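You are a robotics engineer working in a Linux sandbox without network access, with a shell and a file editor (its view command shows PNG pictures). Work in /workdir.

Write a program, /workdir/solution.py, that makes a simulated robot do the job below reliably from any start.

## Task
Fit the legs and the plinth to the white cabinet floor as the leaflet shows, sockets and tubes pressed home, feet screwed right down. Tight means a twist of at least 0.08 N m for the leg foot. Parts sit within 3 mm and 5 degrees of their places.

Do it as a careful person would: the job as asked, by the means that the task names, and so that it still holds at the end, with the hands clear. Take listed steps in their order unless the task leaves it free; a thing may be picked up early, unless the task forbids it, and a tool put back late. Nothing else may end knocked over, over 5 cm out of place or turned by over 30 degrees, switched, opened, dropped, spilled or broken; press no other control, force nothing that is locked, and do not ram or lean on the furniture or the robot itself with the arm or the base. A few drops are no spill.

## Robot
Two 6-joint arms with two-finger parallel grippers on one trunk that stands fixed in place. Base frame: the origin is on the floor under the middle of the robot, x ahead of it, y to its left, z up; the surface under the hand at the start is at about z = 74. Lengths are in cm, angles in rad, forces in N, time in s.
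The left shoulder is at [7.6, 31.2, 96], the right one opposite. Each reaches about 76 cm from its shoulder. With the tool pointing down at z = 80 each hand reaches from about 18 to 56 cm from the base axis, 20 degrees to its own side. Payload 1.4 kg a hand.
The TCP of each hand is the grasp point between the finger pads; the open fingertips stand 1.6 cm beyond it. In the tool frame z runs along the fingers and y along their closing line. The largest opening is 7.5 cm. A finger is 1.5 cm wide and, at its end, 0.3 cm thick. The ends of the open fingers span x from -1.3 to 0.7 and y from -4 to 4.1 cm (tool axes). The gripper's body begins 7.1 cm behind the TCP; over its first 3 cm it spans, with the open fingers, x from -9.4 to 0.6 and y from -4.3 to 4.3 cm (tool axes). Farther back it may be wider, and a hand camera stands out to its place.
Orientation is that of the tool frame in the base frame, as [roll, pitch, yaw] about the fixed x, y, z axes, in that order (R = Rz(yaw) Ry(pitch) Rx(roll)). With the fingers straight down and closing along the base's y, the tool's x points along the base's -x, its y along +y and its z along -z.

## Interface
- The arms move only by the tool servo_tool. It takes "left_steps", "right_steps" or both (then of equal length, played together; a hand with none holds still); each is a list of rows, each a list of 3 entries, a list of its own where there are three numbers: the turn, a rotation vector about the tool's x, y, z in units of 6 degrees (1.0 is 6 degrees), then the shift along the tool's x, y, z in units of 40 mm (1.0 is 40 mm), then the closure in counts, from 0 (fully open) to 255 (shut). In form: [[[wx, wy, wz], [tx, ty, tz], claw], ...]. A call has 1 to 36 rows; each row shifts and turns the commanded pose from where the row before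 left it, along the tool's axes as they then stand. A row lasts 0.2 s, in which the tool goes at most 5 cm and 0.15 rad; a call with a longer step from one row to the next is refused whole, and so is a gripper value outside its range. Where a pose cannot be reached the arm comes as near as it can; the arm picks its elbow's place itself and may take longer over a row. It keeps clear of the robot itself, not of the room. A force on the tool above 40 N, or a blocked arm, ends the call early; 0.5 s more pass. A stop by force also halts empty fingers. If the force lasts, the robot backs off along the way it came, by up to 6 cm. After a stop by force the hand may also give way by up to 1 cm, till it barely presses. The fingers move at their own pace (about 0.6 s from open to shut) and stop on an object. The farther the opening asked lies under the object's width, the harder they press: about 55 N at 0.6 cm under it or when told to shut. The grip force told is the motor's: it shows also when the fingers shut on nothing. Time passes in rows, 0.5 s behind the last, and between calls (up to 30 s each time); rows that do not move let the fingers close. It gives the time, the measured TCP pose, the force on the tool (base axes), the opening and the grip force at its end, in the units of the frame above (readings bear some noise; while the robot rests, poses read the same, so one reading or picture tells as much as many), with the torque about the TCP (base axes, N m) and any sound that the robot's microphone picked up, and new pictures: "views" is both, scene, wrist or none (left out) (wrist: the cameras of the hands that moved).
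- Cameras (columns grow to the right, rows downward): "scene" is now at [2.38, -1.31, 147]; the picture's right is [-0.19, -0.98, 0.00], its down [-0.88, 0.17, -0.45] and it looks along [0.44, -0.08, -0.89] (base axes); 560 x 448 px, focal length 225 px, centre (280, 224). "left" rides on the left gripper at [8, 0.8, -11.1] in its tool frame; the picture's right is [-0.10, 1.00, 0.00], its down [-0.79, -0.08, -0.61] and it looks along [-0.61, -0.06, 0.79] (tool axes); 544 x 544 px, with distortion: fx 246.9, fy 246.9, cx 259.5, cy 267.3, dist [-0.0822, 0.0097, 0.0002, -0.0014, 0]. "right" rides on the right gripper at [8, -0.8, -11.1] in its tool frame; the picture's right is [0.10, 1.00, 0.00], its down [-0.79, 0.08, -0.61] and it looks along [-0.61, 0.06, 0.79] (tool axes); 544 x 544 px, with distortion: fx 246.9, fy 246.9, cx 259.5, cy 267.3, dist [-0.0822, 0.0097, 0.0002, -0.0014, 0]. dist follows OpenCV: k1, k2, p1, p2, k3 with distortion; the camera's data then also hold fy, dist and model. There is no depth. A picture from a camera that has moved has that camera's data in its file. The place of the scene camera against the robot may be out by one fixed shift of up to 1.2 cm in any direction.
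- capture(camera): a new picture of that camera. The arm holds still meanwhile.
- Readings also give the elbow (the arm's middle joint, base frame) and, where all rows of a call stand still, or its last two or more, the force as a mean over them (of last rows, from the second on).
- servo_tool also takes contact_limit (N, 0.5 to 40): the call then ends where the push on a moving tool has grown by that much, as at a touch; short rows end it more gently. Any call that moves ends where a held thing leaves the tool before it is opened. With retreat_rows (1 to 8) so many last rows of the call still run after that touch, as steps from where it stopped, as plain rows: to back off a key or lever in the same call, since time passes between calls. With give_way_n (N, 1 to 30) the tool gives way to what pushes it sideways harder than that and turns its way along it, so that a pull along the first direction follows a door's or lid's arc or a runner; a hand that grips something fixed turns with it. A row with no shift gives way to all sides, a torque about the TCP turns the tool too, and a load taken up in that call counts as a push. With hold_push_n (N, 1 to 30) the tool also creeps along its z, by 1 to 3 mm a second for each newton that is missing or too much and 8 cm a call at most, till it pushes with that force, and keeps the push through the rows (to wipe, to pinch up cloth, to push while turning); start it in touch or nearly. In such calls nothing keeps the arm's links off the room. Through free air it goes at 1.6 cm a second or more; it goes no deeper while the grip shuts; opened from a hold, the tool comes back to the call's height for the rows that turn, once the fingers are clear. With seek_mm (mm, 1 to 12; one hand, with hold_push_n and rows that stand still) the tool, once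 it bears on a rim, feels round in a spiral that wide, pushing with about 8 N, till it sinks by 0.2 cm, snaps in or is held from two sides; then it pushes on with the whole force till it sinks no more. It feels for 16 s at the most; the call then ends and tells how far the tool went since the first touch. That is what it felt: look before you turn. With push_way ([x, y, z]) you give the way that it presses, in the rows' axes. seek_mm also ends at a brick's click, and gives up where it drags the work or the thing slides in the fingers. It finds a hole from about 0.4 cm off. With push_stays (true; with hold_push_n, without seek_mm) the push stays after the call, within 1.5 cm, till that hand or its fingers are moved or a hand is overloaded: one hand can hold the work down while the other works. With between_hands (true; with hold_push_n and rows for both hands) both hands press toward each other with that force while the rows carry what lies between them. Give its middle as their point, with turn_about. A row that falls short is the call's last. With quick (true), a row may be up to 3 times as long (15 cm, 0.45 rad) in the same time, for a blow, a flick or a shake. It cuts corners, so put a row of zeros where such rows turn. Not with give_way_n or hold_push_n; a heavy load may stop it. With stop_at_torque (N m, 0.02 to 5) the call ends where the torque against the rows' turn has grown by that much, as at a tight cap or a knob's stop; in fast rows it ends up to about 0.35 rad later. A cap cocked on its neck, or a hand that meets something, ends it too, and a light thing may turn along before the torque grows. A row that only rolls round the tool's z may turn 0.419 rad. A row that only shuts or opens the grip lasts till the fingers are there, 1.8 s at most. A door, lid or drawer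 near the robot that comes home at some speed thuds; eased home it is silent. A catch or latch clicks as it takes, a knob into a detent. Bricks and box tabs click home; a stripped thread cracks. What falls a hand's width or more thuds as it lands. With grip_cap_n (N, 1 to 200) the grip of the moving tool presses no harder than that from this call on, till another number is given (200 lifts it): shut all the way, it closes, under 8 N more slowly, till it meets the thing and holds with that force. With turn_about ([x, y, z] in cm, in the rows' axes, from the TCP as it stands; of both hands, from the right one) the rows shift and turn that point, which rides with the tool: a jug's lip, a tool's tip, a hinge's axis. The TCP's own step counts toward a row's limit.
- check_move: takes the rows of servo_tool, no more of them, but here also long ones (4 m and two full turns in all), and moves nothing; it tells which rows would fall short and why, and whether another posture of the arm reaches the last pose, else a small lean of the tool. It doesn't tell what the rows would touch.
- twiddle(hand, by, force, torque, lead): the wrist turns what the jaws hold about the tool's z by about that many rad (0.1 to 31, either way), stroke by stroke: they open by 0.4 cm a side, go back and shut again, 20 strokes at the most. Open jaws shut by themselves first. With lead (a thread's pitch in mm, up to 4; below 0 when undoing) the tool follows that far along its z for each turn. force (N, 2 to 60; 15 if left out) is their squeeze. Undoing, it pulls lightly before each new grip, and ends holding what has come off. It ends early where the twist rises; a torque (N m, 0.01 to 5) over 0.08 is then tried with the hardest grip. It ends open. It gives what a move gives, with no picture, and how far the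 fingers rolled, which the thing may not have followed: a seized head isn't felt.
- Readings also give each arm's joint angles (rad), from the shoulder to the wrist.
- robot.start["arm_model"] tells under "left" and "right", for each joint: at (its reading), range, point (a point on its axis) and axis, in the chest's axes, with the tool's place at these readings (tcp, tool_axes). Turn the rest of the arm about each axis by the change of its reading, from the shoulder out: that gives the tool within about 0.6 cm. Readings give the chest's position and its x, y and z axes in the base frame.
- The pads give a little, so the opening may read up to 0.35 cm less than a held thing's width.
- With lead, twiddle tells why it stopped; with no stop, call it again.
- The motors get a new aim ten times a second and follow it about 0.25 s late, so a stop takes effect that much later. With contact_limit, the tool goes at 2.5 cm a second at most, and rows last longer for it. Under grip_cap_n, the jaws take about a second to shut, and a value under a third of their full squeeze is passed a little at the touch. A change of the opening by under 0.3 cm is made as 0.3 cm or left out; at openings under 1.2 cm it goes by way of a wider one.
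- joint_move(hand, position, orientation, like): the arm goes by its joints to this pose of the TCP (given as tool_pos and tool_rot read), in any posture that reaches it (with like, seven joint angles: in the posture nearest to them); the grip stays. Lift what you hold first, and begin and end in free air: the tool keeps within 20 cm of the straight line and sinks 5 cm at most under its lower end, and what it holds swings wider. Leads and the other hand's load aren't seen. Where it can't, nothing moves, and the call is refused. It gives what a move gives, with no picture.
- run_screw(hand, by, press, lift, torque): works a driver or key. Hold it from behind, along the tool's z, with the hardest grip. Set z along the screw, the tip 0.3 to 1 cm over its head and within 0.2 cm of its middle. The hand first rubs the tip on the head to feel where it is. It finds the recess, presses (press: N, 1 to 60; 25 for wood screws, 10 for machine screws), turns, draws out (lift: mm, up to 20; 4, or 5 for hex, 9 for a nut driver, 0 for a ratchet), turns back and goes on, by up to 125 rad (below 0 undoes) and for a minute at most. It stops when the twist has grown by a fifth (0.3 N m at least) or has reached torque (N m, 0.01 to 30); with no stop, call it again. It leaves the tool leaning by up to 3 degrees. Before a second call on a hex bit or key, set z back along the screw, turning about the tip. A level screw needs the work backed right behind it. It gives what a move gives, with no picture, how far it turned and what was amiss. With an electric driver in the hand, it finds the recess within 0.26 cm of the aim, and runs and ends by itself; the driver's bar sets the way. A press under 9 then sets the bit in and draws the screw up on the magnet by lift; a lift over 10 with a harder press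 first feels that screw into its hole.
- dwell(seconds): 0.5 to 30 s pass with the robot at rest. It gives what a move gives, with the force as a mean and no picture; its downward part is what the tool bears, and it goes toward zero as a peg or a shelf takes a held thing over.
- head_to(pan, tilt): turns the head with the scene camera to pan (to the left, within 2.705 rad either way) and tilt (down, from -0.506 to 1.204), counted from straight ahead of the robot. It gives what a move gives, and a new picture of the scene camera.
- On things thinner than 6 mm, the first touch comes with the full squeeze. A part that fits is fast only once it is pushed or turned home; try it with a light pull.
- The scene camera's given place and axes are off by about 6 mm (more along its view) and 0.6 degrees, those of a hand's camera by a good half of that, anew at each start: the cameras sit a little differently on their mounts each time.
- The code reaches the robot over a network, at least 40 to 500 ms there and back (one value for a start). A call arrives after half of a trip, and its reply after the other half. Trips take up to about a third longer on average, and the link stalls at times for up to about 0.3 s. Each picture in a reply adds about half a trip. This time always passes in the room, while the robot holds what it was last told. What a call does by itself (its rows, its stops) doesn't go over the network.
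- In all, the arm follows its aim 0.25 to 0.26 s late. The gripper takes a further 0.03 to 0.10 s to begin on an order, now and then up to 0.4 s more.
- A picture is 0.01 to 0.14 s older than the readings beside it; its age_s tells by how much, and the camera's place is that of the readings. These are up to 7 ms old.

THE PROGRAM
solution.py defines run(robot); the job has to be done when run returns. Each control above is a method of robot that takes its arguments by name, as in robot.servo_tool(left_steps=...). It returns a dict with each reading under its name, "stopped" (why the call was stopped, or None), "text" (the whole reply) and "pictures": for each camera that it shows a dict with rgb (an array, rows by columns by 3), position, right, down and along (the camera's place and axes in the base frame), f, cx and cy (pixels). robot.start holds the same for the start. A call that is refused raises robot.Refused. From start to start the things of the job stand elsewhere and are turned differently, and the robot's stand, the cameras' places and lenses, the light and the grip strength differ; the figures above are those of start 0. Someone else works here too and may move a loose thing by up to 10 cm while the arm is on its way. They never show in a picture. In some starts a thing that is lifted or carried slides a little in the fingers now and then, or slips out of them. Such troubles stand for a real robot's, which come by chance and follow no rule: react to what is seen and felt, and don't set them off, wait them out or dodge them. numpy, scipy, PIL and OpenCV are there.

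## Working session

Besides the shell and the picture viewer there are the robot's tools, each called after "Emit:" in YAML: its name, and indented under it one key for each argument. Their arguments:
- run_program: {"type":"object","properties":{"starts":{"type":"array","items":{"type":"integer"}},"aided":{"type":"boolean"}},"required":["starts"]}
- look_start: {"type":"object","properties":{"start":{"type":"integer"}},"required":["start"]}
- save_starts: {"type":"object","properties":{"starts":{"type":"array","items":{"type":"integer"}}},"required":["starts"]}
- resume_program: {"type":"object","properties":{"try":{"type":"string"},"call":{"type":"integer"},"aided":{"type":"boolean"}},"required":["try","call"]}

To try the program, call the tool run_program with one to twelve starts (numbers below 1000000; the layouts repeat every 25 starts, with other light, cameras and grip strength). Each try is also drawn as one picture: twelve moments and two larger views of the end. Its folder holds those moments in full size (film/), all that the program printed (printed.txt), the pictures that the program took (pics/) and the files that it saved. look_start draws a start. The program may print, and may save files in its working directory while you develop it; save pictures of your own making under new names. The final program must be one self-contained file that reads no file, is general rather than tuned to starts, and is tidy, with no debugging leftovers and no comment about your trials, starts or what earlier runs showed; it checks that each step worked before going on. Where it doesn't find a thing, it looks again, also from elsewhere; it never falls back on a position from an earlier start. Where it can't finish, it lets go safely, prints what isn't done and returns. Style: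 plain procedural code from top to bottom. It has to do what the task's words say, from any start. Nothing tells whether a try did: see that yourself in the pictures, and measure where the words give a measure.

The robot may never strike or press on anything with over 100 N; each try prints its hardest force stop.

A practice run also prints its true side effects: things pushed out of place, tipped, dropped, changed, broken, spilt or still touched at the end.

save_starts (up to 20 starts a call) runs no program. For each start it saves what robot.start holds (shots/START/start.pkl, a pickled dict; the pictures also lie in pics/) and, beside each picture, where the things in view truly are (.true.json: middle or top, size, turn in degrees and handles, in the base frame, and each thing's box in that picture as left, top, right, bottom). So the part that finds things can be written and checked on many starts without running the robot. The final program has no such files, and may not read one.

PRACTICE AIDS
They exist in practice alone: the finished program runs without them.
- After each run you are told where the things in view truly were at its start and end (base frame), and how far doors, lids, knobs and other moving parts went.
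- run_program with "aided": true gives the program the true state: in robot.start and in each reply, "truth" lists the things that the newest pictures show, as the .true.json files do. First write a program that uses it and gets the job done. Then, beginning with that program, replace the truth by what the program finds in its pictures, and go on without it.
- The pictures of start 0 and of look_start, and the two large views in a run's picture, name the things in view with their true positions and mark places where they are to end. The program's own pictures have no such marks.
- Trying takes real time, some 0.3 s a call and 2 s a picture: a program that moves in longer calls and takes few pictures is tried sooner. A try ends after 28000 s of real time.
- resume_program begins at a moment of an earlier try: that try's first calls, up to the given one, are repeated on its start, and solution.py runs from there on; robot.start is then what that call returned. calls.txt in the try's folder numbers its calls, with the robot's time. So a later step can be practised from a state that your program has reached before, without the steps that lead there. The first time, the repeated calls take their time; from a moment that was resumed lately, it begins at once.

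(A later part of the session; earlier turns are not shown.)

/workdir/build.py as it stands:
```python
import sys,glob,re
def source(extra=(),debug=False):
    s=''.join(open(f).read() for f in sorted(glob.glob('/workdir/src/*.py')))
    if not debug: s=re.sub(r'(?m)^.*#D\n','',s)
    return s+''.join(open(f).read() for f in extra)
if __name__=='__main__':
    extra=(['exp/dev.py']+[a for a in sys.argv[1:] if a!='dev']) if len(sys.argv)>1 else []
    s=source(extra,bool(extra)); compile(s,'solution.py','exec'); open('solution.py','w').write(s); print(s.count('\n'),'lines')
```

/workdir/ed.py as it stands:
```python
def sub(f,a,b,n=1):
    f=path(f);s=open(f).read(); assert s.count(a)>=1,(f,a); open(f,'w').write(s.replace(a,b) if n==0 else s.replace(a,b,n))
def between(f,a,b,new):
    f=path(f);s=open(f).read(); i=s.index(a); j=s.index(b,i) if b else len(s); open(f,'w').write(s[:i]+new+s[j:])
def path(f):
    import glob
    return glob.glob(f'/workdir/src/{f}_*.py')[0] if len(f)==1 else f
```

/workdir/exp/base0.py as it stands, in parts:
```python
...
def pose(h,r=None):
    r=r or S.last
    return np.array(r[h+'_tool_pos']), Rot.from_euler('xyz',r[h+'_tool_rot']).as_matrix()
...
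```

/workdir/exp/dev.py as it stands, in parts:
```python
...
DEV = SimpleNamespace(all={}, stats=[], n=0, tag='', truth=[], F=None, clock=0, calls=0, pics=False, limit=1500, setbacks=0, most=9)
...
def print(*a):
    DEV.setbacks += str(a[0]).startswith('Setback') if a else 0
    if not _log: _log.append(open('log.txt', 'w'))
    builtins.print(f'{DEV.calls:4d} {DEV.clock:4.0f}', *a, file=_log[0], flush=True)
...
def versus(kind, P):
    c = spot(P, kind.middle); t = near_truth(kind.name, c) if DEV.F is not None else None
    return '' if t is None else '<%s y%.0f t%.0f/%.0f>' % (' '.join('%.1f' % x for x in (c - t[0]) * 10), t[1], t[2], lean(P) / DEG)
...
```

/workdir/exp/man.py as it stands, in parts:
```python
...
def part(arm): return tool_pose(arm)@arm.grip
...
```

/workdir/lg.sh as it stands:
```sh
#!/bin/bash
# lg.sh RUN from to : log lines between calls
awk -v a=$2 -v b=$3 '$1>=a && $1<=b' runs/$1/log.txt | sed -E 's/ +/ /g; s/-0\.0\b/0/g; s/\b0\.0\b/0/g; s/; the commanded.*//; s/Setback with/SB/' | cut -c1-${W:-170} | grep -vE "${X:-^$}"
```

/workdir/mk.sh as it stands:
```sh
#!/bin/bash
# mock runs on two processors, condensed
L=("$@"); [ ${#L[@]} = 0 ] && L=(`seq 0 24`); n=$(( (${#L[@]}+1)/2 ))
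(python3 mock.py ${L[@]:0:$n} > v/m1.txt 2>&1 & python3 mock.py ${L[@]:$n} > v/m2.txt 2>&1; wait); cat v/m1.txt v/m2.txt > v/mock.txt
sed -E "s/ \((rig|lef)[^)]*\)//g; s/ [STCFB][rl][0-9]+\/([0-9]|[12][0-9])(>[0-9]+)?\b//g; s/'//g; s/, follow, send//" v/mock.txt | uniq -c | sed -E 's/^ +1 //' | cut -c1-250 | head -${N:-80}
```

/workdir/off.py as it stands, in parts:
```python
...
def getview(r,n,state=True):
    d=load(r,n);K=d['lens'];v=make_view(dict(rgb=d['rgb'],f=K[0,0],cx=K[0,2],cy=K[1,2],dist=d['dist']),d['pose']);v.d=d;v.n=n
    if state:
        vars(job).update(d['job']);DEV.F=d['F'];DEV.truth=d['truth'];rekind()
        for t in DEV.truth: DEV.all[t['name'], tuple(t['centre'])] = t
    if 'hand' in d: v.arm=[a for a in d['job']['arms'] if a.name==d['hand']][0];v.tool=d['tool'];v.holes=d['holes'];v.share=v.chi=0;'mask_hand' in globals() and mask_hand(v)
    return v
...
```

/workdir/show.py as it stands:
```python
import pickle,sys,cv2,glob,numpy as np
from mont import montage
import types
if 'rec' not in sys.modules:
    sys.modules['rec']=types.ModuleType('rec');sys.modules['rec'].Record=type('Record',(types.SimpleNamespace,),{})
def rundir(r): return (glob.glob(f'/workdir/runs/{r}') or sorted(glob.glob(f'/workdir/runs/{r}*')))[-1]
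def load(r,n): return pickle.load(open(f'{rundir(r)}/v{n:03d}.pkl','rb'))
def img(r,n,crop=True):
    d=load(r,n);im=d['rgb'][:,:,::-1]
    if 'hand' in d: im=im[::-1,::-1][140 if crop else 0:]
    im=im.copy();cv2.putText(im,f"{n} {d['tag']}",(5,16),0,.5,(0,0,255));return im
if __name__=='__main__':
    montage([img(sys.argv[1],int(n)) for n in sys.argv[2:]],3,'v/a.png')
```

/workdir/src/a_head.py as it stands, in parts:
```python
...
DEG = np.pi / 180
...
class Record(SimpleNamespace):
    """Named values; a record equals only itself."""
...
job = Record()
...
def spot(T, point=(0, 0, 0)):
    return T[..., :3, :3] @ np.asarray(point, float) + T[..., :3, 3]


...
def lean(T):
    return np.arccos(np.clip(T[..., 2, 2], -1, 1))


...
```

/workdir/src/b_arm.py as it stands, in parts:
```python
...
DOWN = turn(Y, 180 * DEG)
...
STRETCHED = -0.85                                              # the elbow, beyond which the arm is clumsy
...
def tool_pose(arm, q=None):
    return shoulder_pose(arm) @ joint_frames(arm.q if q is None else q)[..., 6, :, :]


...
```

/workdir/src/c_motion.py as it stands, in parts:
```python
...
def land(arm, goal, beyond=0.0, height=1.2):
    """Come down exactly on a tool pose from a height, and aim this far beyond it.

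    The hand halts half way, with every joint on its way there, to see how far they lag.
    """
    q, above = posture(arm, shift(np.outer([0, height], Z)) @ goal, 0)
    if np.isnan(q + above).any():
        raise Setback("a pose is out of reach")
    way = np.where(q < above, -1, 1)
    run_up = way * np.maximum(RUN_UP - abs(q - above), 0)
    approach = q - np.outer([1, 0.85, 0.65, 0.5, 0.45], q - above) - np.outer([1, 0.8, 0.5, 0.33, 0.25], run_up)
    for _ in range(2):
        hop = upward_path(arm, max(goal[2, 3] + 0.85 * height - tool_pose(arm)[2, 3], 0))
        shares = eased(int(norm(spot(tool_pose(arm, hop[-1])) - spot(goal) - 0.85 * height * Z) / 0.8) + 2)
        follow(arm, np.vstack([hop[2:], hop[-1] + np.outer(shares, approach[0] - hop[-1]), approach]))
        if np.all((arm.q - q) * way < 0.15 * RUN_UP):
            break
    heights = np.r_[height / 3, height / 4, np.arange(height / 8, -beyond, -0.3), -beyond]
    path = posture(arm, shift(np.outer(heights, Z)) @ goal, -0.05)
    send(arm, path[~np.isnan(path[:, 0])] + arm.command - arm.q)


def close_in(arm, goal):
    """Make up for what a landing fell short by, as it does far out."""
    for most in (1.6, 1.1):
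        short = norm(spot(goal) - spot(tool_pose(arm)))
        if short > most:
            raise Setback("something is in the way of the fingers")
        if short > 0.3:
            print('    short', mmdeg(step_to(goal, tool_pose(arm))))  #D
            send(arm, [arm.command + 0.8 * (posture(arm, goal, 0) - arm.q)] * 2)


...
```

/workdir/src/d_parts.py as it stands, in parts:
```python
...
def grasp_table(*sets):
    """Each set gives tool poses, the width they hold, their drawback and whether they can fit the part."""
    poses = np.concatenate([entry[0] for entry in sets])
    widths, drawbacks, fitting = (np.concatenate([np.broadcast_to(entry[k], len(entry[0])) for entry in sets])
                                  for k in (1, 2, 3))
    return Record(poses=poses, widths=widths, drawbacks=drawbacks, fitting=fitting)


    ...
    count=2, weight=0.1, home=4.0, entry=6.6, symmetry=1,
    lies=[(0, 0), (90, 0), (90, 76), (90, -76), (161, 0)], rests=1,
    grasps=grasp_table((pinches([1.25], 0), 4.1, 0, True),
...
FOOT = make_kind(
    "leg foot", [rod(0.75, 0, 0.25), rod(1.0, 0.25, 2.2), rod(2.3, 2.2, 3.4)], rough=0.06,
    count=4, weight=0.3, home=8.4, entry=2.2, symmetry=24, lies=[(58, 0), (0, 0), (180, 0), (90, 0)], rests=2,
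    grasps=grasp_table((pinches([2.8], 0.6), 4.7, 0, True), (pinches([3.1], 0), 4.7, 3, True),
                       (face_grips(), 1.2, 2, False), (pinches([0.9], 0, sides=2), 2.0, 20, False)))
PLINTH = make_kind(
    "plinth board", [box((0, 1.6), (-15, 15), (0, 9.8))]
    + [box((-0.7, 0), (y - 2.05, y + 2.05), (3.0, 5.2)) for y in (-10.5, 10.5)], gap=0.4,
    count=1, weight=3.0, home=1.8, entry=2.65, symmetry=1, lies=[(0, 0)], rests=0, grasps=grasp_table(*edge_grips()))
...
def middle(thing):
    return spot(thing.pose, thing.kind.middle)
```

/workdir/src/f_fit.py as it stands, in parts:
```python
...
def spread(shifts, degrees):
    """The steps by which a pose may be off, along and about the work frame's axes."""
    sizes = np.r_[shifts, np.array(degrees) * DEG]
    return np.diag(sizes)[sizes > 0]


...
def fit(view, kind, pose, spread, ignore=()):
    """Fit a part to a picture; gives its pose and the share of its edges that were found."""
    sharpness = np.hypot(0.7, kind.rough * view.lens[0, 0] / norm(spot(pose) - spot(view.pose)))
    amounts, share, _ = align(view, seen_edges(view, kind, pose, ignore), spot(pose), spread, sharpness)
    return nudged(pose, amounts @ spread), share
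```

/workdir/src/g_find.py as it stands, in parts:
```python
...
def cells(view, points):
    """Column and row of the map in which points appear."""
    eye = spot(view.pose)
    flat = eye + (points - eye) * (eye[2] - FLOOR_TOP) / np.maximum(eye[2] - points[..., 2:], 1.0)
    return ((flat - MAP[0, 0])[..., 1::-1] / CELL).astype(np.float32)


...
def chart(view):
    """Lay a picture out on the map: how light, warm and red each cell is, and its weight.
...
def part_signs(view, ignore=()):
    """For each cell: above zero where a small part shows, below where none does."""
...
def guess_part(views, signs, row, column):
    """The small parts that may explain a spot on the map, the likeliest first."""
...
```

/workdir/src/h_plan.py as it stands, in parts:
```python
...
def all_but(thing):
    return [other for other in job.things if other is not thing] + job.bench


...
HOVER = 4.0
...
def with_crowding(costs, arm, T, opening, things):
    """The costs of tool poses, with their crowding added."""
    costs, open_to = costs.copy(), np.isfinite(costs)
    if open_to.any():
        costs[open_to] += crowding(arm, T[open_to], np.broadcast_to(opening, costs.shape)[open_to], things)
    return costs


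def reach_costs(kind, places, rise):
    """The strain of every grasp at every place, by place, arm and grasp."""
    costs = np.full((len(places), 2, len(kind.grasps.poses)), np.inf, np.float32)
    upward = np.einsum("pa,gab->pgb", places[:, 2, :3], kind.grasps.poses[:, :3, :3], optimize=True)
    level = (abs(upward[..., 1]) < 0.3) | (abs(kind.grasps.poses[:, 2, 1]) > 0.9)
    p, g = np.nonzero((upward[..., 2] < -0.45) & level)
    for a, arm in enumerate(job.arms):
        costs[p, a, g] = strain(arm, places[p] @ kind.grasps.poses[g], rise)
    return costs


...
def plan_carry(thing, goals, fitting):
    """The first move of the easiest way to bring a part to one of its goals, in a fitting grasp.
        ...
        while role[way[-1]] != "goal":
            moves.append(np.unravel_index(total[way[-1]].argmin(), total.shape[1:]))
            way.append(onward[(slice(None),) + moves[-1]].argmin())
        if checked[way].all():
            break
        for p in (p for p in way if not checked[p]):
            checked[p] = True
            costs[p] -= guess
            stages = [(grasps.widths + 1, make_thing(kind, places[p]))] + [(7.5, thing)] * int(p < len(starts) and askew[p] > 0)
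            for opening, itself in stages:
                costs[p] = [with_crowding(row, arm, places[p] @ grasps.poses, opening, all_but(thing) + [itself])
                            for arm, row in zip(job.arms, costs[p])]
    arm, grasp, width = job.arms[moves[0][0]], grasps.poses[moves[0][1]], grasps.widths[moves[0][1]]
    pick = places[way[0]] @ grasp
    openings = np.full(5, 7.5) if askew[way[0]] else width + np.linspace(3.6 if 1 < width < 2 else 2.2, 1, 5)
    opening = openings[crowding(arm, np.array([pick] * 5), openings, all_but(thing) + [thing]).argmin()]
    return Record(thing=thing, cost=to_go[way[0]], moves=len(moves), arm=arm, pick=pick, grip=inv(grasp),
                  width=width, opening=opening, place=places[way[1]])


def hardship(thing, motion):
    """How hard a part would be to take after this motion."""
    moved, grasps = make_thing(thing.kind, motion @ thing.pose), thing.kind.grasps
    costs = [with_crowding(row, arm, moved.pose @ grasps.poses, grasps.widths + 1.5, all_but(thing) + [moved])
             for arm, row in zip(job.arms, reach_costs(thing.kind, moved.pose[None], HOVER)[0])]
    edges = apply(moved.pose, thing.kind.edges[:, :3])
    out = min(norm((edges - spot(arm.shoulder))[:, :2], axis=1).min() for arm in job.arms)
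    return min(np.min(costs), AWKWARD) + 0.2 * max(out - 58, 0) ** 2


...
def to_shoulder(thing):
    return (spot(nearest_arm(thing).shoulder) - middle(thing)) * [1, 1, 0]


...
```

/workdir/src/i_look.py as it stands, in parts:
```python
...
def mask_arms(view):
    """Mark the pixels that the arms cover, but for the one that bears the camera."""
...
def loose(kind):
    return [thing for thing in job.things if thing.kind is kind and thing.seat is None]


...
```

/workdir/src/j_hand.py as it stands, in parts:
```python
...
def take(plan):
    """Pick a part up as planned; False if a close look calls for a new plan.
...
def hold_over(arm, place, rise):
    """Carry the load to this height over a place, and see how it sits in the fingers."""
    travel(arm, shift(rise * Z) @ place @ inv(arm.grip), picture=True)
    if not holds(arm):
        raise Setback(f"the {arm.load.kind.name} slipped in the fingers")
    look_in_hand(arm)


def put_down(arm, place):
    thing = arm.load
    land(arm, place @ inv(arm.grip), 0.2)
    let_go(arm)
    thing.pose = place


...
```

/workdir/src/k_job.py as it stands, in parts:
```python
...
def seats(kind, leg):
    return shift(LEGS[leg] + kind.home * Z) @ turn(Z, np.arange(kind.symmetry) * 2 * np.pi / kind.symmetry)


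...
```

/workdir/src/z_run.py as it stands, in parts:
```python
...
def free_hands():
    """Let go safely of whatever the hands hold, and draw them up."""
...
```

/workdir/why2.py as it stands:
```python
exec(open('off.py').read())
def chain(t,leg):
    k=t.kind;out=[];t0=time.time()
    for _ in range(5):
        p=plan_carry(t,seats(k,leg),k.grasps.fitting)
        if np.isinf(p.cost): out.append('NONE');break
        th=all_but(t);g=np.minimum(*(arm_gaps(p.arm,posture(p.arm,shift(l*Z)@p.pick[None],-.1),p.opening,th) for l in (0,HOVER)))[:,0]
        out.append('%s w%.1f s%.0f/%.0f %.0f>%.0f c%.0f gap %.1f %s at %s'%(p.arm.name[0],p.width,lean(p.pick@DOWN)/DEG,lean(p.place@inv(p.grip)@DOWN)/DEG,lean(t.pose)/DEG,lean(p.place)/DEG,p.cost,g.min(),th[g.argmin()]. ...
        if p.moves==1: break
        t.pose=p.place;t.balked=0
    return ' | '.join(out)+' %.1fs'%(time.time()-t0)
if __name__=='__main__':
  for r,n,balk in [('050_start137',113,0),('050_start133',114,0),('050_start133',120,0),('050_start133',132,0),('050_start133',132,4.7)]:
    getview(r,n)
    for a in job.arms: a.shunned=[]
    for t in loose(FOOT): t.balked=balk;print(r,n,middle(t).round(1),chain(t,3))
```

```bash
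cd /workdir; ./mk.sh 7 16 19 32 57 44 > v/before.txt; cp v/mock.txt v/mock_before.txt; cat > /tmp/p.py <<'EOF'
from ed import *
sub('c','''    for most in (1.6, 1.1):
        short = norm(spot(goal) - spot(tool_pose(arm)))
        if short > most:''','''    for _ in range(2):
        short = norm(spot(goal) - spot(tool_pose(arm)))
        if short > (1.0 if arm.q[2] > STRETCHED else 1.6):''')
sub('d','''    """Each set gives tool poses, the width they hold, their drawback and whether they can fit the part."""
''','''    """Each set gives tool poses, the width they hold, their drawback and whether they can fit the part.

    Fingers that take a part by its faces need a wider opening, to come down past its overhang.
    """
''')
sub('d','''    return Record(poses=poses, widths=widths, drawbacks=drawbacks, fitting=fitting)''',
'''    by_faces = abs(poses[:, 2, 1]) > 0.9
    return Record(poses=poses, widths=widths, drawbacks=drawbacks, fitting=fitting, by_faces=by_faces,
                  openings=widths + np.where(by_faces, 2.8, 1))''')
sub('d','(90, -76), (161, 0)]','(90, -76), (161, 180)]')
sub('h','''    level = (abs(upward[..., 1]) < 0.3) | (abs(kind.grasps.poses[:, 2, 1]) > 0.9)
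    p, g = np.nonzero((upward[..., 2] < -0.45) & level)''','''    p, g = np.nonzero((upward[..., 2] < -0.45) & ((abs(upward[..., 1]) < 0.3) | kind.grasps.by_faces))''')
sub('h','''stages = [(grasps.widths + 1, make_thing''','''stages = [(grasps.openings, make_thing''')
sub('h','''    arm, grasp, width = job.arms[moves[0][0]], grasps.poses[moves[0][1]], grasps.widths[moves[0][1]]
    pick = places[way[0]] @ grasp
    openings = np.full(5, 7.5) if askew[way[0]] else width + np.linspace(3.6 if 1 < width < 2 else 2.2, 1, 5)
''','''    arm, g = job.arms[moves[0][0]], moves[0][1]
    pick = places[way[0]] @ grasps.poses[g]
    openings = np.full(5, 7.5) if askew[way[0]] else grasps.openings[g] + np.linspace(2.6 if kind is PLINTH else 1.2, 0, 5)
''')
sub('h','''pick=pick, grip=inv(grasp),
                  width=width, opening''','''pick=pick, grip=inv(grasps.poses[g]),
                  width=grasps.widths[g], opening''')
sub('h','''with_crowding(row, arm, moved.pose @ grasps.poses, grasps.widths + 1.5, all_but(thing) + [moved])
             for arm, row in zip(job.arms, reach_costs(thing.kind, moved.pose[None], HOVER)[0])]''',
'''with_crowding(row, arm, moved.pose @ grasps.poses, grasps.openings + 0.5, all_but(thing) + [moved])
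             for arm, row in zip(job.arms, reach_costs(thing.kind, moved.pose[None], HOVER)[0] + grasps.drawbacks)]''')
EOF
PYTHONPATH=/workdir python3 /tmp/p.py; python3 why2.py; ./mk.sh 7 16 19 32 57 44 > v/after.txt; python3 - <<'EOF'
import re
for f in ('v/mock_before.txt','v/mock.txt'):
    print(f)
    for l in open('/workdir/'+f):
        print('  ',l[:18].strip(),' '.join(re.findall(r'\((?:leg|pli) (\w+ \[[^]]*\]? by \[[^]t]*)',l))[:260],[x for x in re.findall(r'\b[STCFB][rl]\d+/(\d+)',l) if int(x)>=25],l.split()[-1])
EOF
```

```text
050_start137 113 [ -0.4 -17.8   1.7] r w2.0 s30/60 180>90 c50 gap 0.5 block at [-3.  0.] | r w4.7 s5/37 90>58 c16 gap 0.9 floor at [-9. -1.] | l w4.7 s33/25 58>0 c9 gap 0.7 floor at [-8. 10.] 3.9s
050_start133 114 [-11.6 -37.6   1.7] r w1.2 s43/43 58>58 c42 gap 0.3 board at [-9.  1.] | r w4.7 s18/40 58>0 c10 gap 0.7 floor at [-8. 10.] 0.7s
050_start133 120 [-12.  -37.6   1.7] r w1.2 s38/38 58>58 c36 gap 0.5 block at [  8. -25.] | r w4.7 s23/35 58>0 c8 gap 0.9 table at [-8. 10.] 0.8s
050_start133 132 [-11.8 -37.4   1.7] r w4.7 s21/40 58>0 c15 gap 0.1 block at [-8. 10.] 0.4s
050_start133 132 [-11.8 -37.4   1.7] r w1.2 s33/33 58>58 c38 gap 0.4 block at [-7. -1.] | l w4.7 s33/25 58>0 c8 gap 0.7 floor at [-8. 10.] 0.9s
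v/mock_before.txt
   7 [ 54.5 -14. ]  S tub [20 24. 2.] by [-4 3. tub [24 33. 2.] by [-4 -2.  tub [22 33. 2.] by [-5 -1.  cli [ 20. -36 2.] by [-7 2. ['30', '25', '28'] 50s/1461
   16 [ 54.5 -14. ] tub [18 35. 2.] by [-7 1. cli [ 23. -25 2.] by [-7 -2.  ['26'] Cr50/26
   HIT block -0.2  [] 28s/1275
   19 [ 54.5 -14. ] tub [24 44. 2.] by [-4 2. cli [ 25. -24 2.] by [-9 -3.  ['28', '25', '36'] 38s/1401
   32 [ 54.5 -14. ] tub [20 24. 2.] by [-4 3. tub [26 34. 2.] by [-3 -1.  tub [25 34. 2.] by [-4 -2.  tub [23 33. 2.] by [-5 -1.  cli [ 20. -36 2.] by [-7 2. ['26'] 48s/1392
   57 [ 54.5 -14. ] tub [20 24. 2.] by [-4 3. tub [24 33. 2.] by [-3 -1.  tub [23 33. 2.] by [-5 -1.  cli [ 20. -36 2.] by [-3 3. cli [ 17. -33 2.] by [-1 -2.  ['32', '31'] 44s/1489
   44 [ 54.5 -14. ] tub [24 44. 2.] by [-2 2. tub [23 44. 2.] by [-4 2. cli [ 25. -24 2.] by [-9 -3.  ['28', '25', '36'] 37s/1449
v/mock.txt
   7 [ 54.5 -14. ]  S tub [20 24. 2.] by [-4 3. tub [24 33. 2.] by [-4 -2.  tub [22 33. 2.] by [-5 -1.  cli [ 20. -36 2.] by [-7 2. ['30', '25', '28'] 49s/1461
   16 [ 54.5 -14. ] tub [18 35. 2.] by [-7 1. cli [ 23. -25 2.] by [-7 -2.  ['26'] Cr50/26
   HIT block -0.2  [] 29s/1275
   19 [ 54.5 -14. ] tub [24 44. 2.] by [-4 2. cli [ 25. -24 2.] by [-9 -3.  ['28', '25', '36'] 37s/1401
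   32 [ 54.5 -14. ] tub [20 24. 2.] by [-4 3. tub [26 34. 2.] by [-3 -1.  tub [25 34. 2.] by [-4 -2.  tub [23 33. 2.] by [-5 -1.  cli [ 20. -36 2.] by [-7 2. ['26'] 47s/1392
   57 [ 54.5 -14. ] tub [20 24. 2.] by [-4 3. tub [24 33. 2.] by [-3 -1.  tub [23 33. 2.] by [-5 -1.  cli [ 20. -36 2.] by [-3 3. cli [ 17. -33 2.] by [-1 -2.  ['32', '31'] 43s/1489
   44 [ 54.5 -14. ] tub [24 44. 2.] by [-2 2. tub [23 44. 2.] by [-4 2. cli [ 25. -24 2.] by [-9 -3.  ['28', '25', '36'] 36s/1449
```

```bash
cd /workdir; sed -n 175,298p src/g_find.py
```

```text
    for view in views:
        side = int(spot(inv(pose), spot(view.pose))[0] > 0.8)
        facing = -unit(spot(inv(poses[side]), spot(view.pose)))[0]
        darkness[side] += facing * darker(view, apply(poses[side], slots), apply(poses[side], slots + [0.7, 0, 3.5]))
    return poses[np.argmax(darkness)]


def part_signs(view, ignore=()):
    """For each cell: above zero where a small part shows, below where none does."""
    board, (light, warm, _) = widened(view.board, 0.5), np.float32(view.looks)
    around = [cv2.morphologyEx(light * mask, cv2.MORPH_CLOSE, np.ones((45, 45))) for mask in (board, ~board)]
    dark = np.log(np.where(board, *around) / light)
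    sign = np.clip((0.075 + 0.2 * dark - warm) / 0.07, -1, 1)
    sign[board] = np.minimum(sign, np.clip((dark - 0.2) / 0.12, -1, 1))[board]
    known = np.zeros(sign.shape, bool)
    for thing in job.bench[3:] + job.things:
        mask = silhouette(view, thing.kind.shape, thing.pose)
        if thing.kind is BLOCK:
            sign[(mask > 0) & (sign < 0)] *= 0.3
        elif thing not in ignore:
            known |= widened(mask, 0.3 + 0.02 * thing.kind.size)
    view.unexplained = np.float16(np.sqrt(view.weight) * ~known)
    beyond = silhouette(view, job.bench[0].kind.shape, np.eye(4)) == 0
    return np.float32(np.where(known | beyond, np.minimum(sign, 0), sign) * view.weight)


def levels_near(place):
    """The heights at which a part near this place may rest."""
    levels = set()
    for point in place * [1, 1, 0] + 0.5 * Z + 1.5 * np.array([X, -X, Y, -Y]):
        under = [item.kind for item in job.bench if item.kind in (FLOOR, BLOCK)
                 and (abs(spot(inv(item.pose), point)) < abs(item.kind.edges[:, :3]).max(0)).all()]
        levels |= {0} if not under else {FLOOR_TOP} if under[0] is FLOOR else {3.0, 0.8}
    return levels


def mouth_sign(view, pose):
    """Above zero if a tube's mouth is at the end where this pose has it: a closed end shades off evenly."""
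    eye = spot(inv(pose), spot(view.pose))
    end = TUBE.height * Z * (eye[2] > TUBE.middle[2])
    facing = unit(eye - end)[2] * (not 0 < eye[2] < TUBE.height)
    pixel = norm(eye - end) / view.lens[0, 0] / max(abs(facing), 0.01)
    grid = plane_grid(*[np.linspace(-1.4, 1.4, 29)] * 2, 0)
    face, radii = apply(pose, end + grid), norm(grid, axis=2)
    inner, rim = radii < 1.25 - 2 * pixel, abs(radii - 1.28) < 0.05
    if pixel > 0.25 or not in_sight(view, face[inner] + 0.5 * np.sign(facing) * pose[:3, 2]).all():
        return 0.0
    light = np.log(1 + sample(cv2.GaussianBlur(view.rgb.mean(2), (0, 0), 1.0), project(view, face)))
    light -= (grid + Z) @ np.linalg.lstsq(grid[inner] + Z, light[inner], rcond=None)[0]
    uneven = np.ptp(np.percentile(light[inner], [8, 92])) + 0.4 * (np.median(light[rim]) - light[radii < 0.7].mean())
    view.uneven = (uneven, facing, 100 * pixel)  #D
    return np.sign(facing) * np.clip((uneven - 0.115) / 0.05, -1.3, 2) * min(0.12 / pixel, 1.2) ** 2


def judge_mouth(thing, views):
    """Weigh which end of a tube is open; turn its pose end for end, and tell so, if need be."""
    for view in views:
        pose, share = fit(view, TUBE, thing.pose, spread([0.15, 0.15, 0], [0, 0, 2]), [thing])
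        thing.mouth += mouth_sign(view, pose) * (share > 0.45)
        if share > 0.45 and hasattr(view, 'uneven'): mouth_note(view, pose)  #D
    wrong = thing.mouth < 0
    if wrong:
        thing.pose, thing.mouth = thing.pose @ END_FOR_END, -thing.mouth
    return wrong


def upside_down(thing, views):
    """Whether a thing is a tube that a look from near by shows with its mouth down."""
    thing.mouth = min(thing.mouth, 0.5)
    return thing.kind is TUBE and judge_mouth(thing, views)


def guess_part(views, signs, row, column):
    """The small parts that may explain a spot on the map, the likeliest first."""
    place = MAP[row, column]
    worth = [abs(sign[row - 20:row + 20, column - 20:column + 20]).sum() / norm(spot(view.pose) - place)
             for view, sign in zip(views, signs)]
    useful = np.argsort(worth)[::-1][:4]
    views, signs = [views[k] for k in useful], [np.minimum(signs[k], 0.4 * signs[k]) for k in useful]
    edges = [(edge_maps(view, row, column), view.unexplained) for view in views]
    guesses = []
    for usual in (True, False):
        for level, kind in product(levels_near(place), SMALL_PARTS):
            for lie in kind.lies[:kind.rests] if usual else kind.lies[kind.rests:]:
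                if level != 0.8 or (kind is FOOT and lie == (0, 0)):
                    guess = best_match(views, signs, kind, shift([*place[:2], level]) @ resting(kind, lie, 24), 3.6, edges)
                    guess = best_match(views, signs, kind, spun(kind, guess.pose, range(-12, 13, 4)), 0.6, edges)
                    depth = -gaps_to(job.bench + job.things, apply(guess.pose, kind.edges[None, :, :3]), 0).min()
                    guess.merit -= 8 * (not usual) + 30 * max(depth - 0.4, 0)
                    guesses.append(guess)
        guesses.sort(key=lambda guess: -guess.merit)
        if guesses[0].edges > 12 * len(views) and guesses[0].merit > 1.4 * guesses[1].merit:
            break
    return guesses


def find_parts(views, region, strict=False):
    """Add the small parts that these views show in a region of the map; give the doubtful places."""
    signs = [part_signs(view) for view in views]
    untried = np.float32(widened(job.table_top, 1) & region)
    doubtful = []
    for _ in range(30):
        likely = cv2.GaussianBlur(np.maximum(agreed(views, signs), 0), (0, 0), 1.2 / CELL) * untried
        _, peak, _, (column, row) = cv2.minMaxLoc(likely)
        if peak < 0.2:
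            break
        cv2.circle(untried, (column, row), int(3.5 / CELL), 0, -1)
        best, *others = guess_part(views, signs, row, column)
        rival = next((other.merit for other in others if not best.kind is other.kind is TUBE), 0)
        lead = min(best.merit, best.edges + 8) - 0.5 * best.area
        found = (lead > 25 and best.merit > rival + 15) or (lead > 9 and missing(best.kind) and not strict)
        guess_note(found, peak, best, others, strict)  #D
        if found:
            job.things.append(make_thing(best.kind, best.pose))
            for view, sign in zip(views, signs):
                mask = widened(silhouette(view, best.kind.shape, best.pose), 0.5)
                sign[mask & (sign > 0)], view.unexplained[mask] = -0.01, 0
        elif lead > 0:
            doubtful.append(spot(best.pose, best.kind.middle))
        if all(kind.count == sum(thing.kind is kind for thing in job.things) for kind in SMALL_PARTS):
            return []
    return doubtful
```

```bash
cd /workdir; cat > /tmp/s.py <<'EOF'
exec(open('off.py').read())
for r,ns,c in [('051_start137',[51,52,53],(-8,0)),('051_start136',[51,52,53],(-11.5,-51.5)),('051_start130',[38,39,40],(-8,0)),('051_start136',[63,64,65],(-11.5,-51.5))]:
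    views=[]
    for n in ns:
        v=getview(r,n);views.append(chart(mask_arms(v)) if 'mask_arms' in globals() else chart(v))
    job.things=[t for t in job.things if norm(middle(t)[:2]-c)>4]
    signs=[part_signs(v) for v in views]
    col,row=cells(views[0],np.array([*c,0.])).astype(int)
    G=guess_part(views,signs,row,col)
    print(r,[(g.kind.name.split()[1],round(lean(g.pose)/DEG),round(g.merit),round(g.edges)) for g in G[:4]])
    P=G[0].pose;print('   ',spot(P,G[0].kind.middle),[round(fit(v,G[0].kind,P,spread([.35,.35,.01],[0,0,6]))[1],2) for v in views])
EOF
python3 /tmp/s.py
```

```text
051_start137 [('clip', 0, 81, 79), ('foot', 0, 44, 26), ('socket', 0, 39, 35), ('foot', 58, 39, 20)]
    [-8.4  0.6  3.5] [np.float64(0.35), np.float64(0.45), np.float64(0.3)]
051_start136 [('clip', 0, 131, 126), ('foot', 58, 44, 34), ('foot', 0, 41, 37), ('socket', 0, 9, 33)]
    [-11.6 -51.6   1.7] [np.float64(0.36), np.float64(0.36), np.float64(0.28)]
051_start130 [('clip', 0, 87, 81), ('foot', 58, 32, 18), ('foot', 0, 31, 25), ('socket', 0, -8, 9)]
    [-8.4  0.4  3.5] [np.float64(0.33), np.float64(0.35), np.float64(0.25)]
051_start136 [('clip', 0, 68, 67), ('foot', 58, 15, 16), ('foot', 0, 11, 14), ('socket', 0, -6, 19)]
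    [-10.8 -51.4   1.7] [np.float64(0.35), np.float64(0.37), np.float64(0.53)]
```

```bash
cd /workdir; cat > exp/e28.py <<'EOF'

def work():
    DEV.limit = 200
    FOOT.grasps.drawbacks[FOOT.grasps.widths == 1.2] = -3
    for foot in [t for t in loose(FOOT) if lean(t.pose) > 0.5 and norm(to_shoulder(t)) < 58][:3]:
        for attempt in range(2):
            try:
                foot.balked = 4.7
                plan = plan_carry(foot, seats(FOOT, 2), FOOT.grasps.fitting)
                if np.isinf(plan.cost): print('no plan'); break
                if take(plan):
                    hold_over(plan.arm, plan.place, HOVER); put_down(plan.arm, plan.place)
                    print('  DOWN', versus(FOOT, plan.place)); break
            except Setback as why:
                print('SB', why); free_hands(); break
    print('END')
EOF
python3 build.py exp/e28.py
```

```text
2839 lines
```

Emit:
run_program:
  starts: [133,130,136,108]
  aided: true

```text
start 133: the program ran to its end; ended at 256 s after 74 calls; force stops 0; side effects: none; picture: runs/052_start133/film.png
truly, at the start (base frame, cm): plinth clip middle [63.1, -35.3, 75.7], turned 90.0 degrees; plinth clip middle [62.9, -26.3, 75.7], turned 127.0 degrees; plinth board middle [44.0, -45.6, 78.9], turned -180.0 degrees; leg socket middle [29.8, 17.3, 75.6], turned 36.0 degrees; leg tube middle [66.0, 16.1, 75.6], turned -74.0 degrees; leg foot middle [47.0, -39.8, 75.7], turned 53.0 degrees; leg socket middle [31.1, 31.5, 75.6], turned -39.0 degrees; leg tube middle [56.4, 22.4, 75.6], turned 90.0 degrees; leg foot middle [26.0, -24.4, 75.7], turned -161.0 degrees; leg socket middle [40.8, 15.6, 75.6], turned 10.0 degrees; leg tube middle [43.0, 24.6, 75.6], turned 27.0 degrees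; leg foot middle [32.9, -41.7, 75.7], turned -25.0 degrees; leg socket middle [44.6, 40.6, 75.6], turned 50.0 degrees; leg tube middle [55.0, 31.7, 75.6], turned -173.0 degrees; leg foot middle [59.9, -52.2, 75.7], turned 155.0 degrees; cabinet floor middle [44.5, -4.0, 74.9], turned -90.0 degrees
truly, at the end (base frame, cm): plinth clip middle [63.1, -35.3, 75.7], turned 90.0 degrees; plinth clip middle [62.9, -26.3, 75.7], turned 127.0 degrees; plinth board middle [44.0, -45.6, 78.9], turned -180.0 degrees; leg socket middle [29.8, 17.3, 75.6], turned 36.0 degrees; leg tube middle [66.0, 16.1, 75.6], turned -74.0 degrees; leg foot middle [47.0, -39.8, 75.7], turned 53.0 degrees; leg socket middle [31.1, 31.5, 75.6], turned -39.0 degrees; leg tube middle [56.4, 22.4, 75.6], turned 90.0 degrees; leg foot middle [38.2, -3.6, 77.5], turned 178.0 degrees; leg socket middle [40.8, 15.6, 75.6], turned 10.0 degrees; leg tube middle [43.0, 24.6, 75.6], turned 27.0 degrees; leg foot middle [52.5, -30.2, 75.7], turned -64.0 degrees; leg socket middle [44.6, 40.6, 75.6], turned 50.0 degrees; leg tube middle [55.0, 31.7, 75.6], turned -173.0 degrees; cabinet floor middle [44.5, -4.0, 74.9], turned -90.0 degrees; leaflet middle [79.8, -13.5, 87.3], turned -85.0 degrees

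start 130: the program ran to its end; ended at 187 s after 52 calls; force stops 0; side effects: none; picture: runs/052_start130/film.png
truly, at the start (base frame, cm): plinth clip middle [46.8, -32.1, 75.7], turned -156.0 degrees; plinth clip middle [56.6, -40.9, 75.7], turned 79.0 degrees; plinth board middle [44.0, -50.6, 78.9], turned -180.0 degrees; leg socket middle [28.0, 15.8, 75.6], turned -1.0 degrees; leg tube middle [62.7, 14.4, 75.6], turned 20.0 degrees; leg foot middle [62.8, -13.0, 75.7], turned -116.0 degrees; leg socket middle [30.0, 29.9, 75.6], turned -78.0 degrees; leg tube middle [51.5, 19.0, 78.2], turned -106.0 degrees; leg foot middle [29.0, -58.8, 75.7], turned 140.0 degrees; leg socket middle [40.8, 18.1, 75.6], turned 1.0 degrees; leg tube middle [58.7, 22.6, 75.6], turned 133.0 degrees; leg foot middle [27.2, -41.2, 75.7], turned 125.0 degrees; leg socket middle [46.8, 28.9, 75.6], turned -52.0 degrees; leg tube middle [63.4, 31.0, 75.6], turned 150.0 degrees; leg foot middle [38.2, -61.6, 75.7], turned 57.0 degrees; cabinet floor middle [44.5, -9.0, 74.9], turned -90.0 degrees
truly, at the end (base frame, cm): plinth clip middle [46.8, -32.1, 75.7], turned -156.0 degrees; plinth clip middle [56.6, -40.9, 75.7], turned 79.0 degrees; plinth board middle [44.0, -50.6, 78.9], turned -180.0 degrees; leg socket middle [28.0, 15.8, 75.6], turned -1.0 degrees; leg tube middle [62.7, 14.4, 75.6], turned 20.0 degrees; leg foot middle [62.8, -13.0, 75.7], turned -116.0 degrees; leg socket middle [30.0, 29.9, 75.6], turned -78.0 degrees; leg tube middle [51.5, 19.0, 78.2], turned -106.0 degrees; leg foot middle [29.0, -58.8, 75.7], turned 140.0 degrees; leg socket middle [40.8, 18.1, 75.6], turned 1.0 degrees; leg tube middle [58.7, 22.6, 75.6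], turned 133.0 degrees; leg foot middle [36.4, -9.2, 77.5], turned 59.0 degrees; leg socket middle [46.8, 28.9, 75.6], turned -52.0 degrees; leg tube middle [63.4, 31.0, 75.6], turned 150.0 degrees; leg foot middle [38.2, -61.6, 75.7], turned 57.0 degrees; cabinet floor middle [44.5, -9.0, 74.9], turned -90.0 degrees

start 136: the program ran to its end; ended at 203 s after 52 calls; force stops 0; side effects: none; picture: runs/052_start136/film.png
truly, at the start (base frame, cm): plinth clip middle [56.5, -36.4, 75.7], turned 70.0 degrees; plinth clip middle [32.0, -29.4, 75.7], turned 28.0 degrees; plinth board middle [49.0, -45.6, 78.9], turned -180.0 degrees; leg socket middle [39.9, 25.9, 75.6], turned -52.0 degrees; leg tube middle [77.6, 21.1, 75.6], turned -9.0 degrees; leg foot middle [45.4, -28.6, 76.5], turned -90.0 degrees; leg socket middle [43.3, 42.8, 75.6], turned -140.0 degrees; leg tube middle [62.9, 21.1, 75.6], turned 125.0 degrees; leg foot middle [32.0, -38.2, 75.7], turned 61.0 degrees; leg socket middle [44.9, 16.4, 75.6], turned 16.0 degrees; leg tube middle [63.1, 31.3, 75.6], turned 113.0 degrees; leg foot middle [29.3, -12.4, 75.7], turned 157.0 degrees; leg socket middle [52.8, 35.4, 75.6], turned 112.0 degrees; leg tube middle [67.0, 42.3, 75.6], turned 148.0 degrees; leg foot middle [32.0, -21.6, 75.7], turned -76.0 degrees; cabinet floor middle [49.5, -4.0, 74.9], turned -90.0 degrees
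truly, at the end (base frame, cm): plinth clip middle [56.5, -36.4, 75.7], turned 70.0 degrees; plinth clip middle [32.0, -29.4, 75.7], turned 28.0 degrees; plinth board middle [49.0, -45.6, 78.9], turned -180.0 degrees; leg socket middle [39.9, 25.9, 75.6], turned -52.0 degrees; leg tube middle [77.6, 21.1, 75.6], turned -9.0 degrees; leg foot middle [45.4, -28.6, 76.5], turned -90.0 degrees; leg socket middle [43.3, 42.8, 75.6], turned -140.0 degrees; leg tube middle [62.9, 21.1, 75.6], turned 125.0 degrees; leg foot middle [40.6, -11.3, 77.5], turned -118.0 degrees; leg socket middle [44.9, 16.4, 75.6], turned 16.0 degrees; leg tube middle [63.1, 31.3, 75.6], turned 113.0 degrees; leg foot middle [29.3, -12.4, 75.7], turned 157.0 degrees; leg socket middle [52.8, 35.4, 75.6], turned 112.0 degrees; leg tube middle [67.0, 42.3, 75.6], turned 148.0 degrees; leg foot middle [32.0, -21.6, 75.7], turned -76.0 degrees; cabinet floor middle [49.5, -4.0, 74.9], turned -90.0 degrees

start 108: the program ran to its end; ended at 233 s after 66 calls; force stops 0; side effects: none; picture: runs/052_start108/film.png
truly, at the start (base frame, cm): plinth clip middle [63.1, -35.3, 75.7], turned 90.0 degrees; plinth clip middle [62.9, -26.3, 75.7], turned 127.0 degrees; plinth board middle [44.0, -45.6, 78.9], turned -180.0 degrees; leg socket middle [29.8, 17.3, 75.6], turned 36.0 degrees; leg tube middle [66.0, 16.1, 75.6], turned -74.0 degrees; leg foot middle [47.0, -39.8, 75.7], turned 53.0 degrees; leg socket middle [31.1, 31.5, 75.6], turned -39.0 degrees; leg tube middle [56.4, 22.4, 75.6], turned 90.0 degrees; leg foot middle [26.0, -24.4, 75.7], turned -161.0 degrees; leg socket middle [40.8, 15.6, 75.6], turned 10.0 degrees; leg tube middle [43.0, 24.6, 75.6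], turned 27.0 degrees; leg foot middle [32.9, -41.7, 75.7], turned -25.0 degrees; leg socket middle [44.6, 40.6, 75.6], turned 50.0 degrees; leg tube middle [55.0, 31.7, 75.6], turned -173.0 degrees; leg foot middle [59.9, -52.2, 75.7], turned 155.0 degrees; cabinet floor middle [44.5, -4.0, 74.9], turned -90.0 degrees
truly, at the end (base frame, cm): plinth clip middle [63.1, -35.3, 75.7], turned 90.0 degrees; plinth clip middle [62.9, -26.3, 75.7], turned 127.0 degrees; plinth board middle [44.0, -45.6, 78.9], turned -180.0 degrees; leg socket middle [29.8, 17.3, 75.6], turned 36.0 degrees; leg tube middle [66.0, 16.1, 75.6], turned -74.0 degrees; leg foot middle [47.0, -39.8, 75.7], turned 53.0 degrees; leg socket middle [31.1, 31.5, 75.6], turned -39.0 degrees; leg tube middle [56.4, 22.4, 75.6], turned 90.0 degrees; leg foot middle [52.5, -29.8, 75.7], turned 146.0 degrees; leg socket middle [40.8, 15.6, 75.6], turned 10.0 degrees; leg tube middle [43.0, 24.6, 75.6], turned 27.0 degrees; leg foot middle [36.8, -4.1, 77.5], turned -34.0 degrees; leg socket middle [44.6, 40.6, 75.6], turned 50.0 degrees; leg tube middle [55.0, 31.7, 75.6], turned -173.0 degrees; leg foot middle [59.9, -52.2, 75.7], turned 155.0 degrees; cabinet floor middle [44.5, -4.0, 74.9], turned -90.0 degrees
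```

```bash
cd /workdir; for s in 133 130 136 108; do echo "##### $s"; X='hover slant|DETOUR|clear by|closer|SURVEY|in hand' W=150 ./lg.sh 052_start$s 38 500; done
```

```text
##### 133
 49 194 take leg foot [-18. -21. 2.] right slant 32 moves 2 cost 28 W1.2 lie 58>58 at [-7. -1. 3.] gap-open 4.0
 52 206 close v22 0.75 cover 0.94 cal 4 0.98 1 [-1.2 1.0 0 | 0.4 2.4 -2.8] <0.5 -0.4 0.4 y-161 t56/56>
 55 213 shut 1.1 [0.9 -0.1 2.3 | -0.1 0.1 -0.2]
 62 228 DOWN <-17.0 -4.0 -0.2 y178 t58/58>
 62 228 take leg foot [-12. -38. 2.] right slant 38 moves 2 cost 34 W1.2 lie 58>58 at [ 8. -25. 1.] gap-open 4.0
 64 233 close v24 0.73 cover 0.83 cal 2 0.95 0 [-0.1 1.2 0 | 0.1 -0.9 -2.3] <-0.7 -0.2 0 y-25 t58/57>
 67 240 shut 1.1 [-0.2 -0.1 0 | -0.1 0.1 -0.2]
 74 256 DOWN <0 2.0 -0.2 y-64 t58/58>
 74 256 END
##### 130
 39 151 take leg foot [-17. -32. 2.] right slant 33 moves 2 cost 30 W1.2 lie 58>58 at [-7. -1. 3.] gap-open 4.0
 42 165 close v19 0.66 cover 0.93 cal 2 0.98 1 [2.5 0.2 0 | 0.2 -3.2 -0.8] <1.0 0.4 -1.0 y125 t58/61>
 45 171 shut 1.11 [-1.2 0 0.4 | 0 0.1 -0.2]
 52 187 DOWN <1.0 2.0 -0.2 y59 t56/58>
 52 187 END
##### 136
 39 166 take leg foot [-17. -34. 2.] right slant 3 moves 1 cost 35
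 42 177 close v19 0.64 cover 0.93 cal 7 0.97 0 [-0.3 -0.5 0 | -0.7 0.9 -1.2] <0.9 -0.1 0 y61 t58/57>
 45 184 shut 4.62 [-2.0 -0.3 1.6 | -0.2 0.1 0]
 52 202 DOWN <4.0 -32.0 66.0 y-118 t56/0>
 52 202 END
##### 108
 41 168 take leg foot [-12. -38. 2.] right slant 35 moves 2 cost 32 W1.2 lie 58>58 at [-9. 1. 3.] gap-open 4.0
 44 180 close v20 0.55 cover 0.96 cal 2 0.92 1 [-1.2 0.2 0 | 0.1 -0.9 -2.7] <-1.9 -1.2 0 y-25 t58/57>
 47 188 shut 1.09 [-0.1 -0.7 0.5 | -0.1 0.2 -0.1]
 54 204 DOWN <-3.0 1.0 -0.2 y-34 t58/58>
 54 204 take leg foot [-18. -20. 2.] right slant 33 moves 2 cost 29 W1.2 lie 58>58 at [ 8. -27. 1.] gap-open 4.0
 56 210 close v22 0.75 cover 0.91 cal 3 0.92 2 [-0.4 -1.3 0 | -1.2 -0.8 -1.8] <0.7 -0.7 -0.5 y-161 t56/59>
 59 217 shut 1.12 [-1.0 0.1 0.5 | 0.2 0.3 0]
 66 233 DOWN <0 -2.0 -0.2 y146 t58/58>
 66 233 END
```

```bash
cd /workdir; python3 build.py; grep -c "#D\|DEV\|Spy" solution.py; python3 -m pyflakes solution.py 2>&1 | head; cp solution.py solution_053.py; rm -rf src_bak18; cp -r src src_bak18
```

```text
2656 lines
0
python3.13: No module named pyflakes
```

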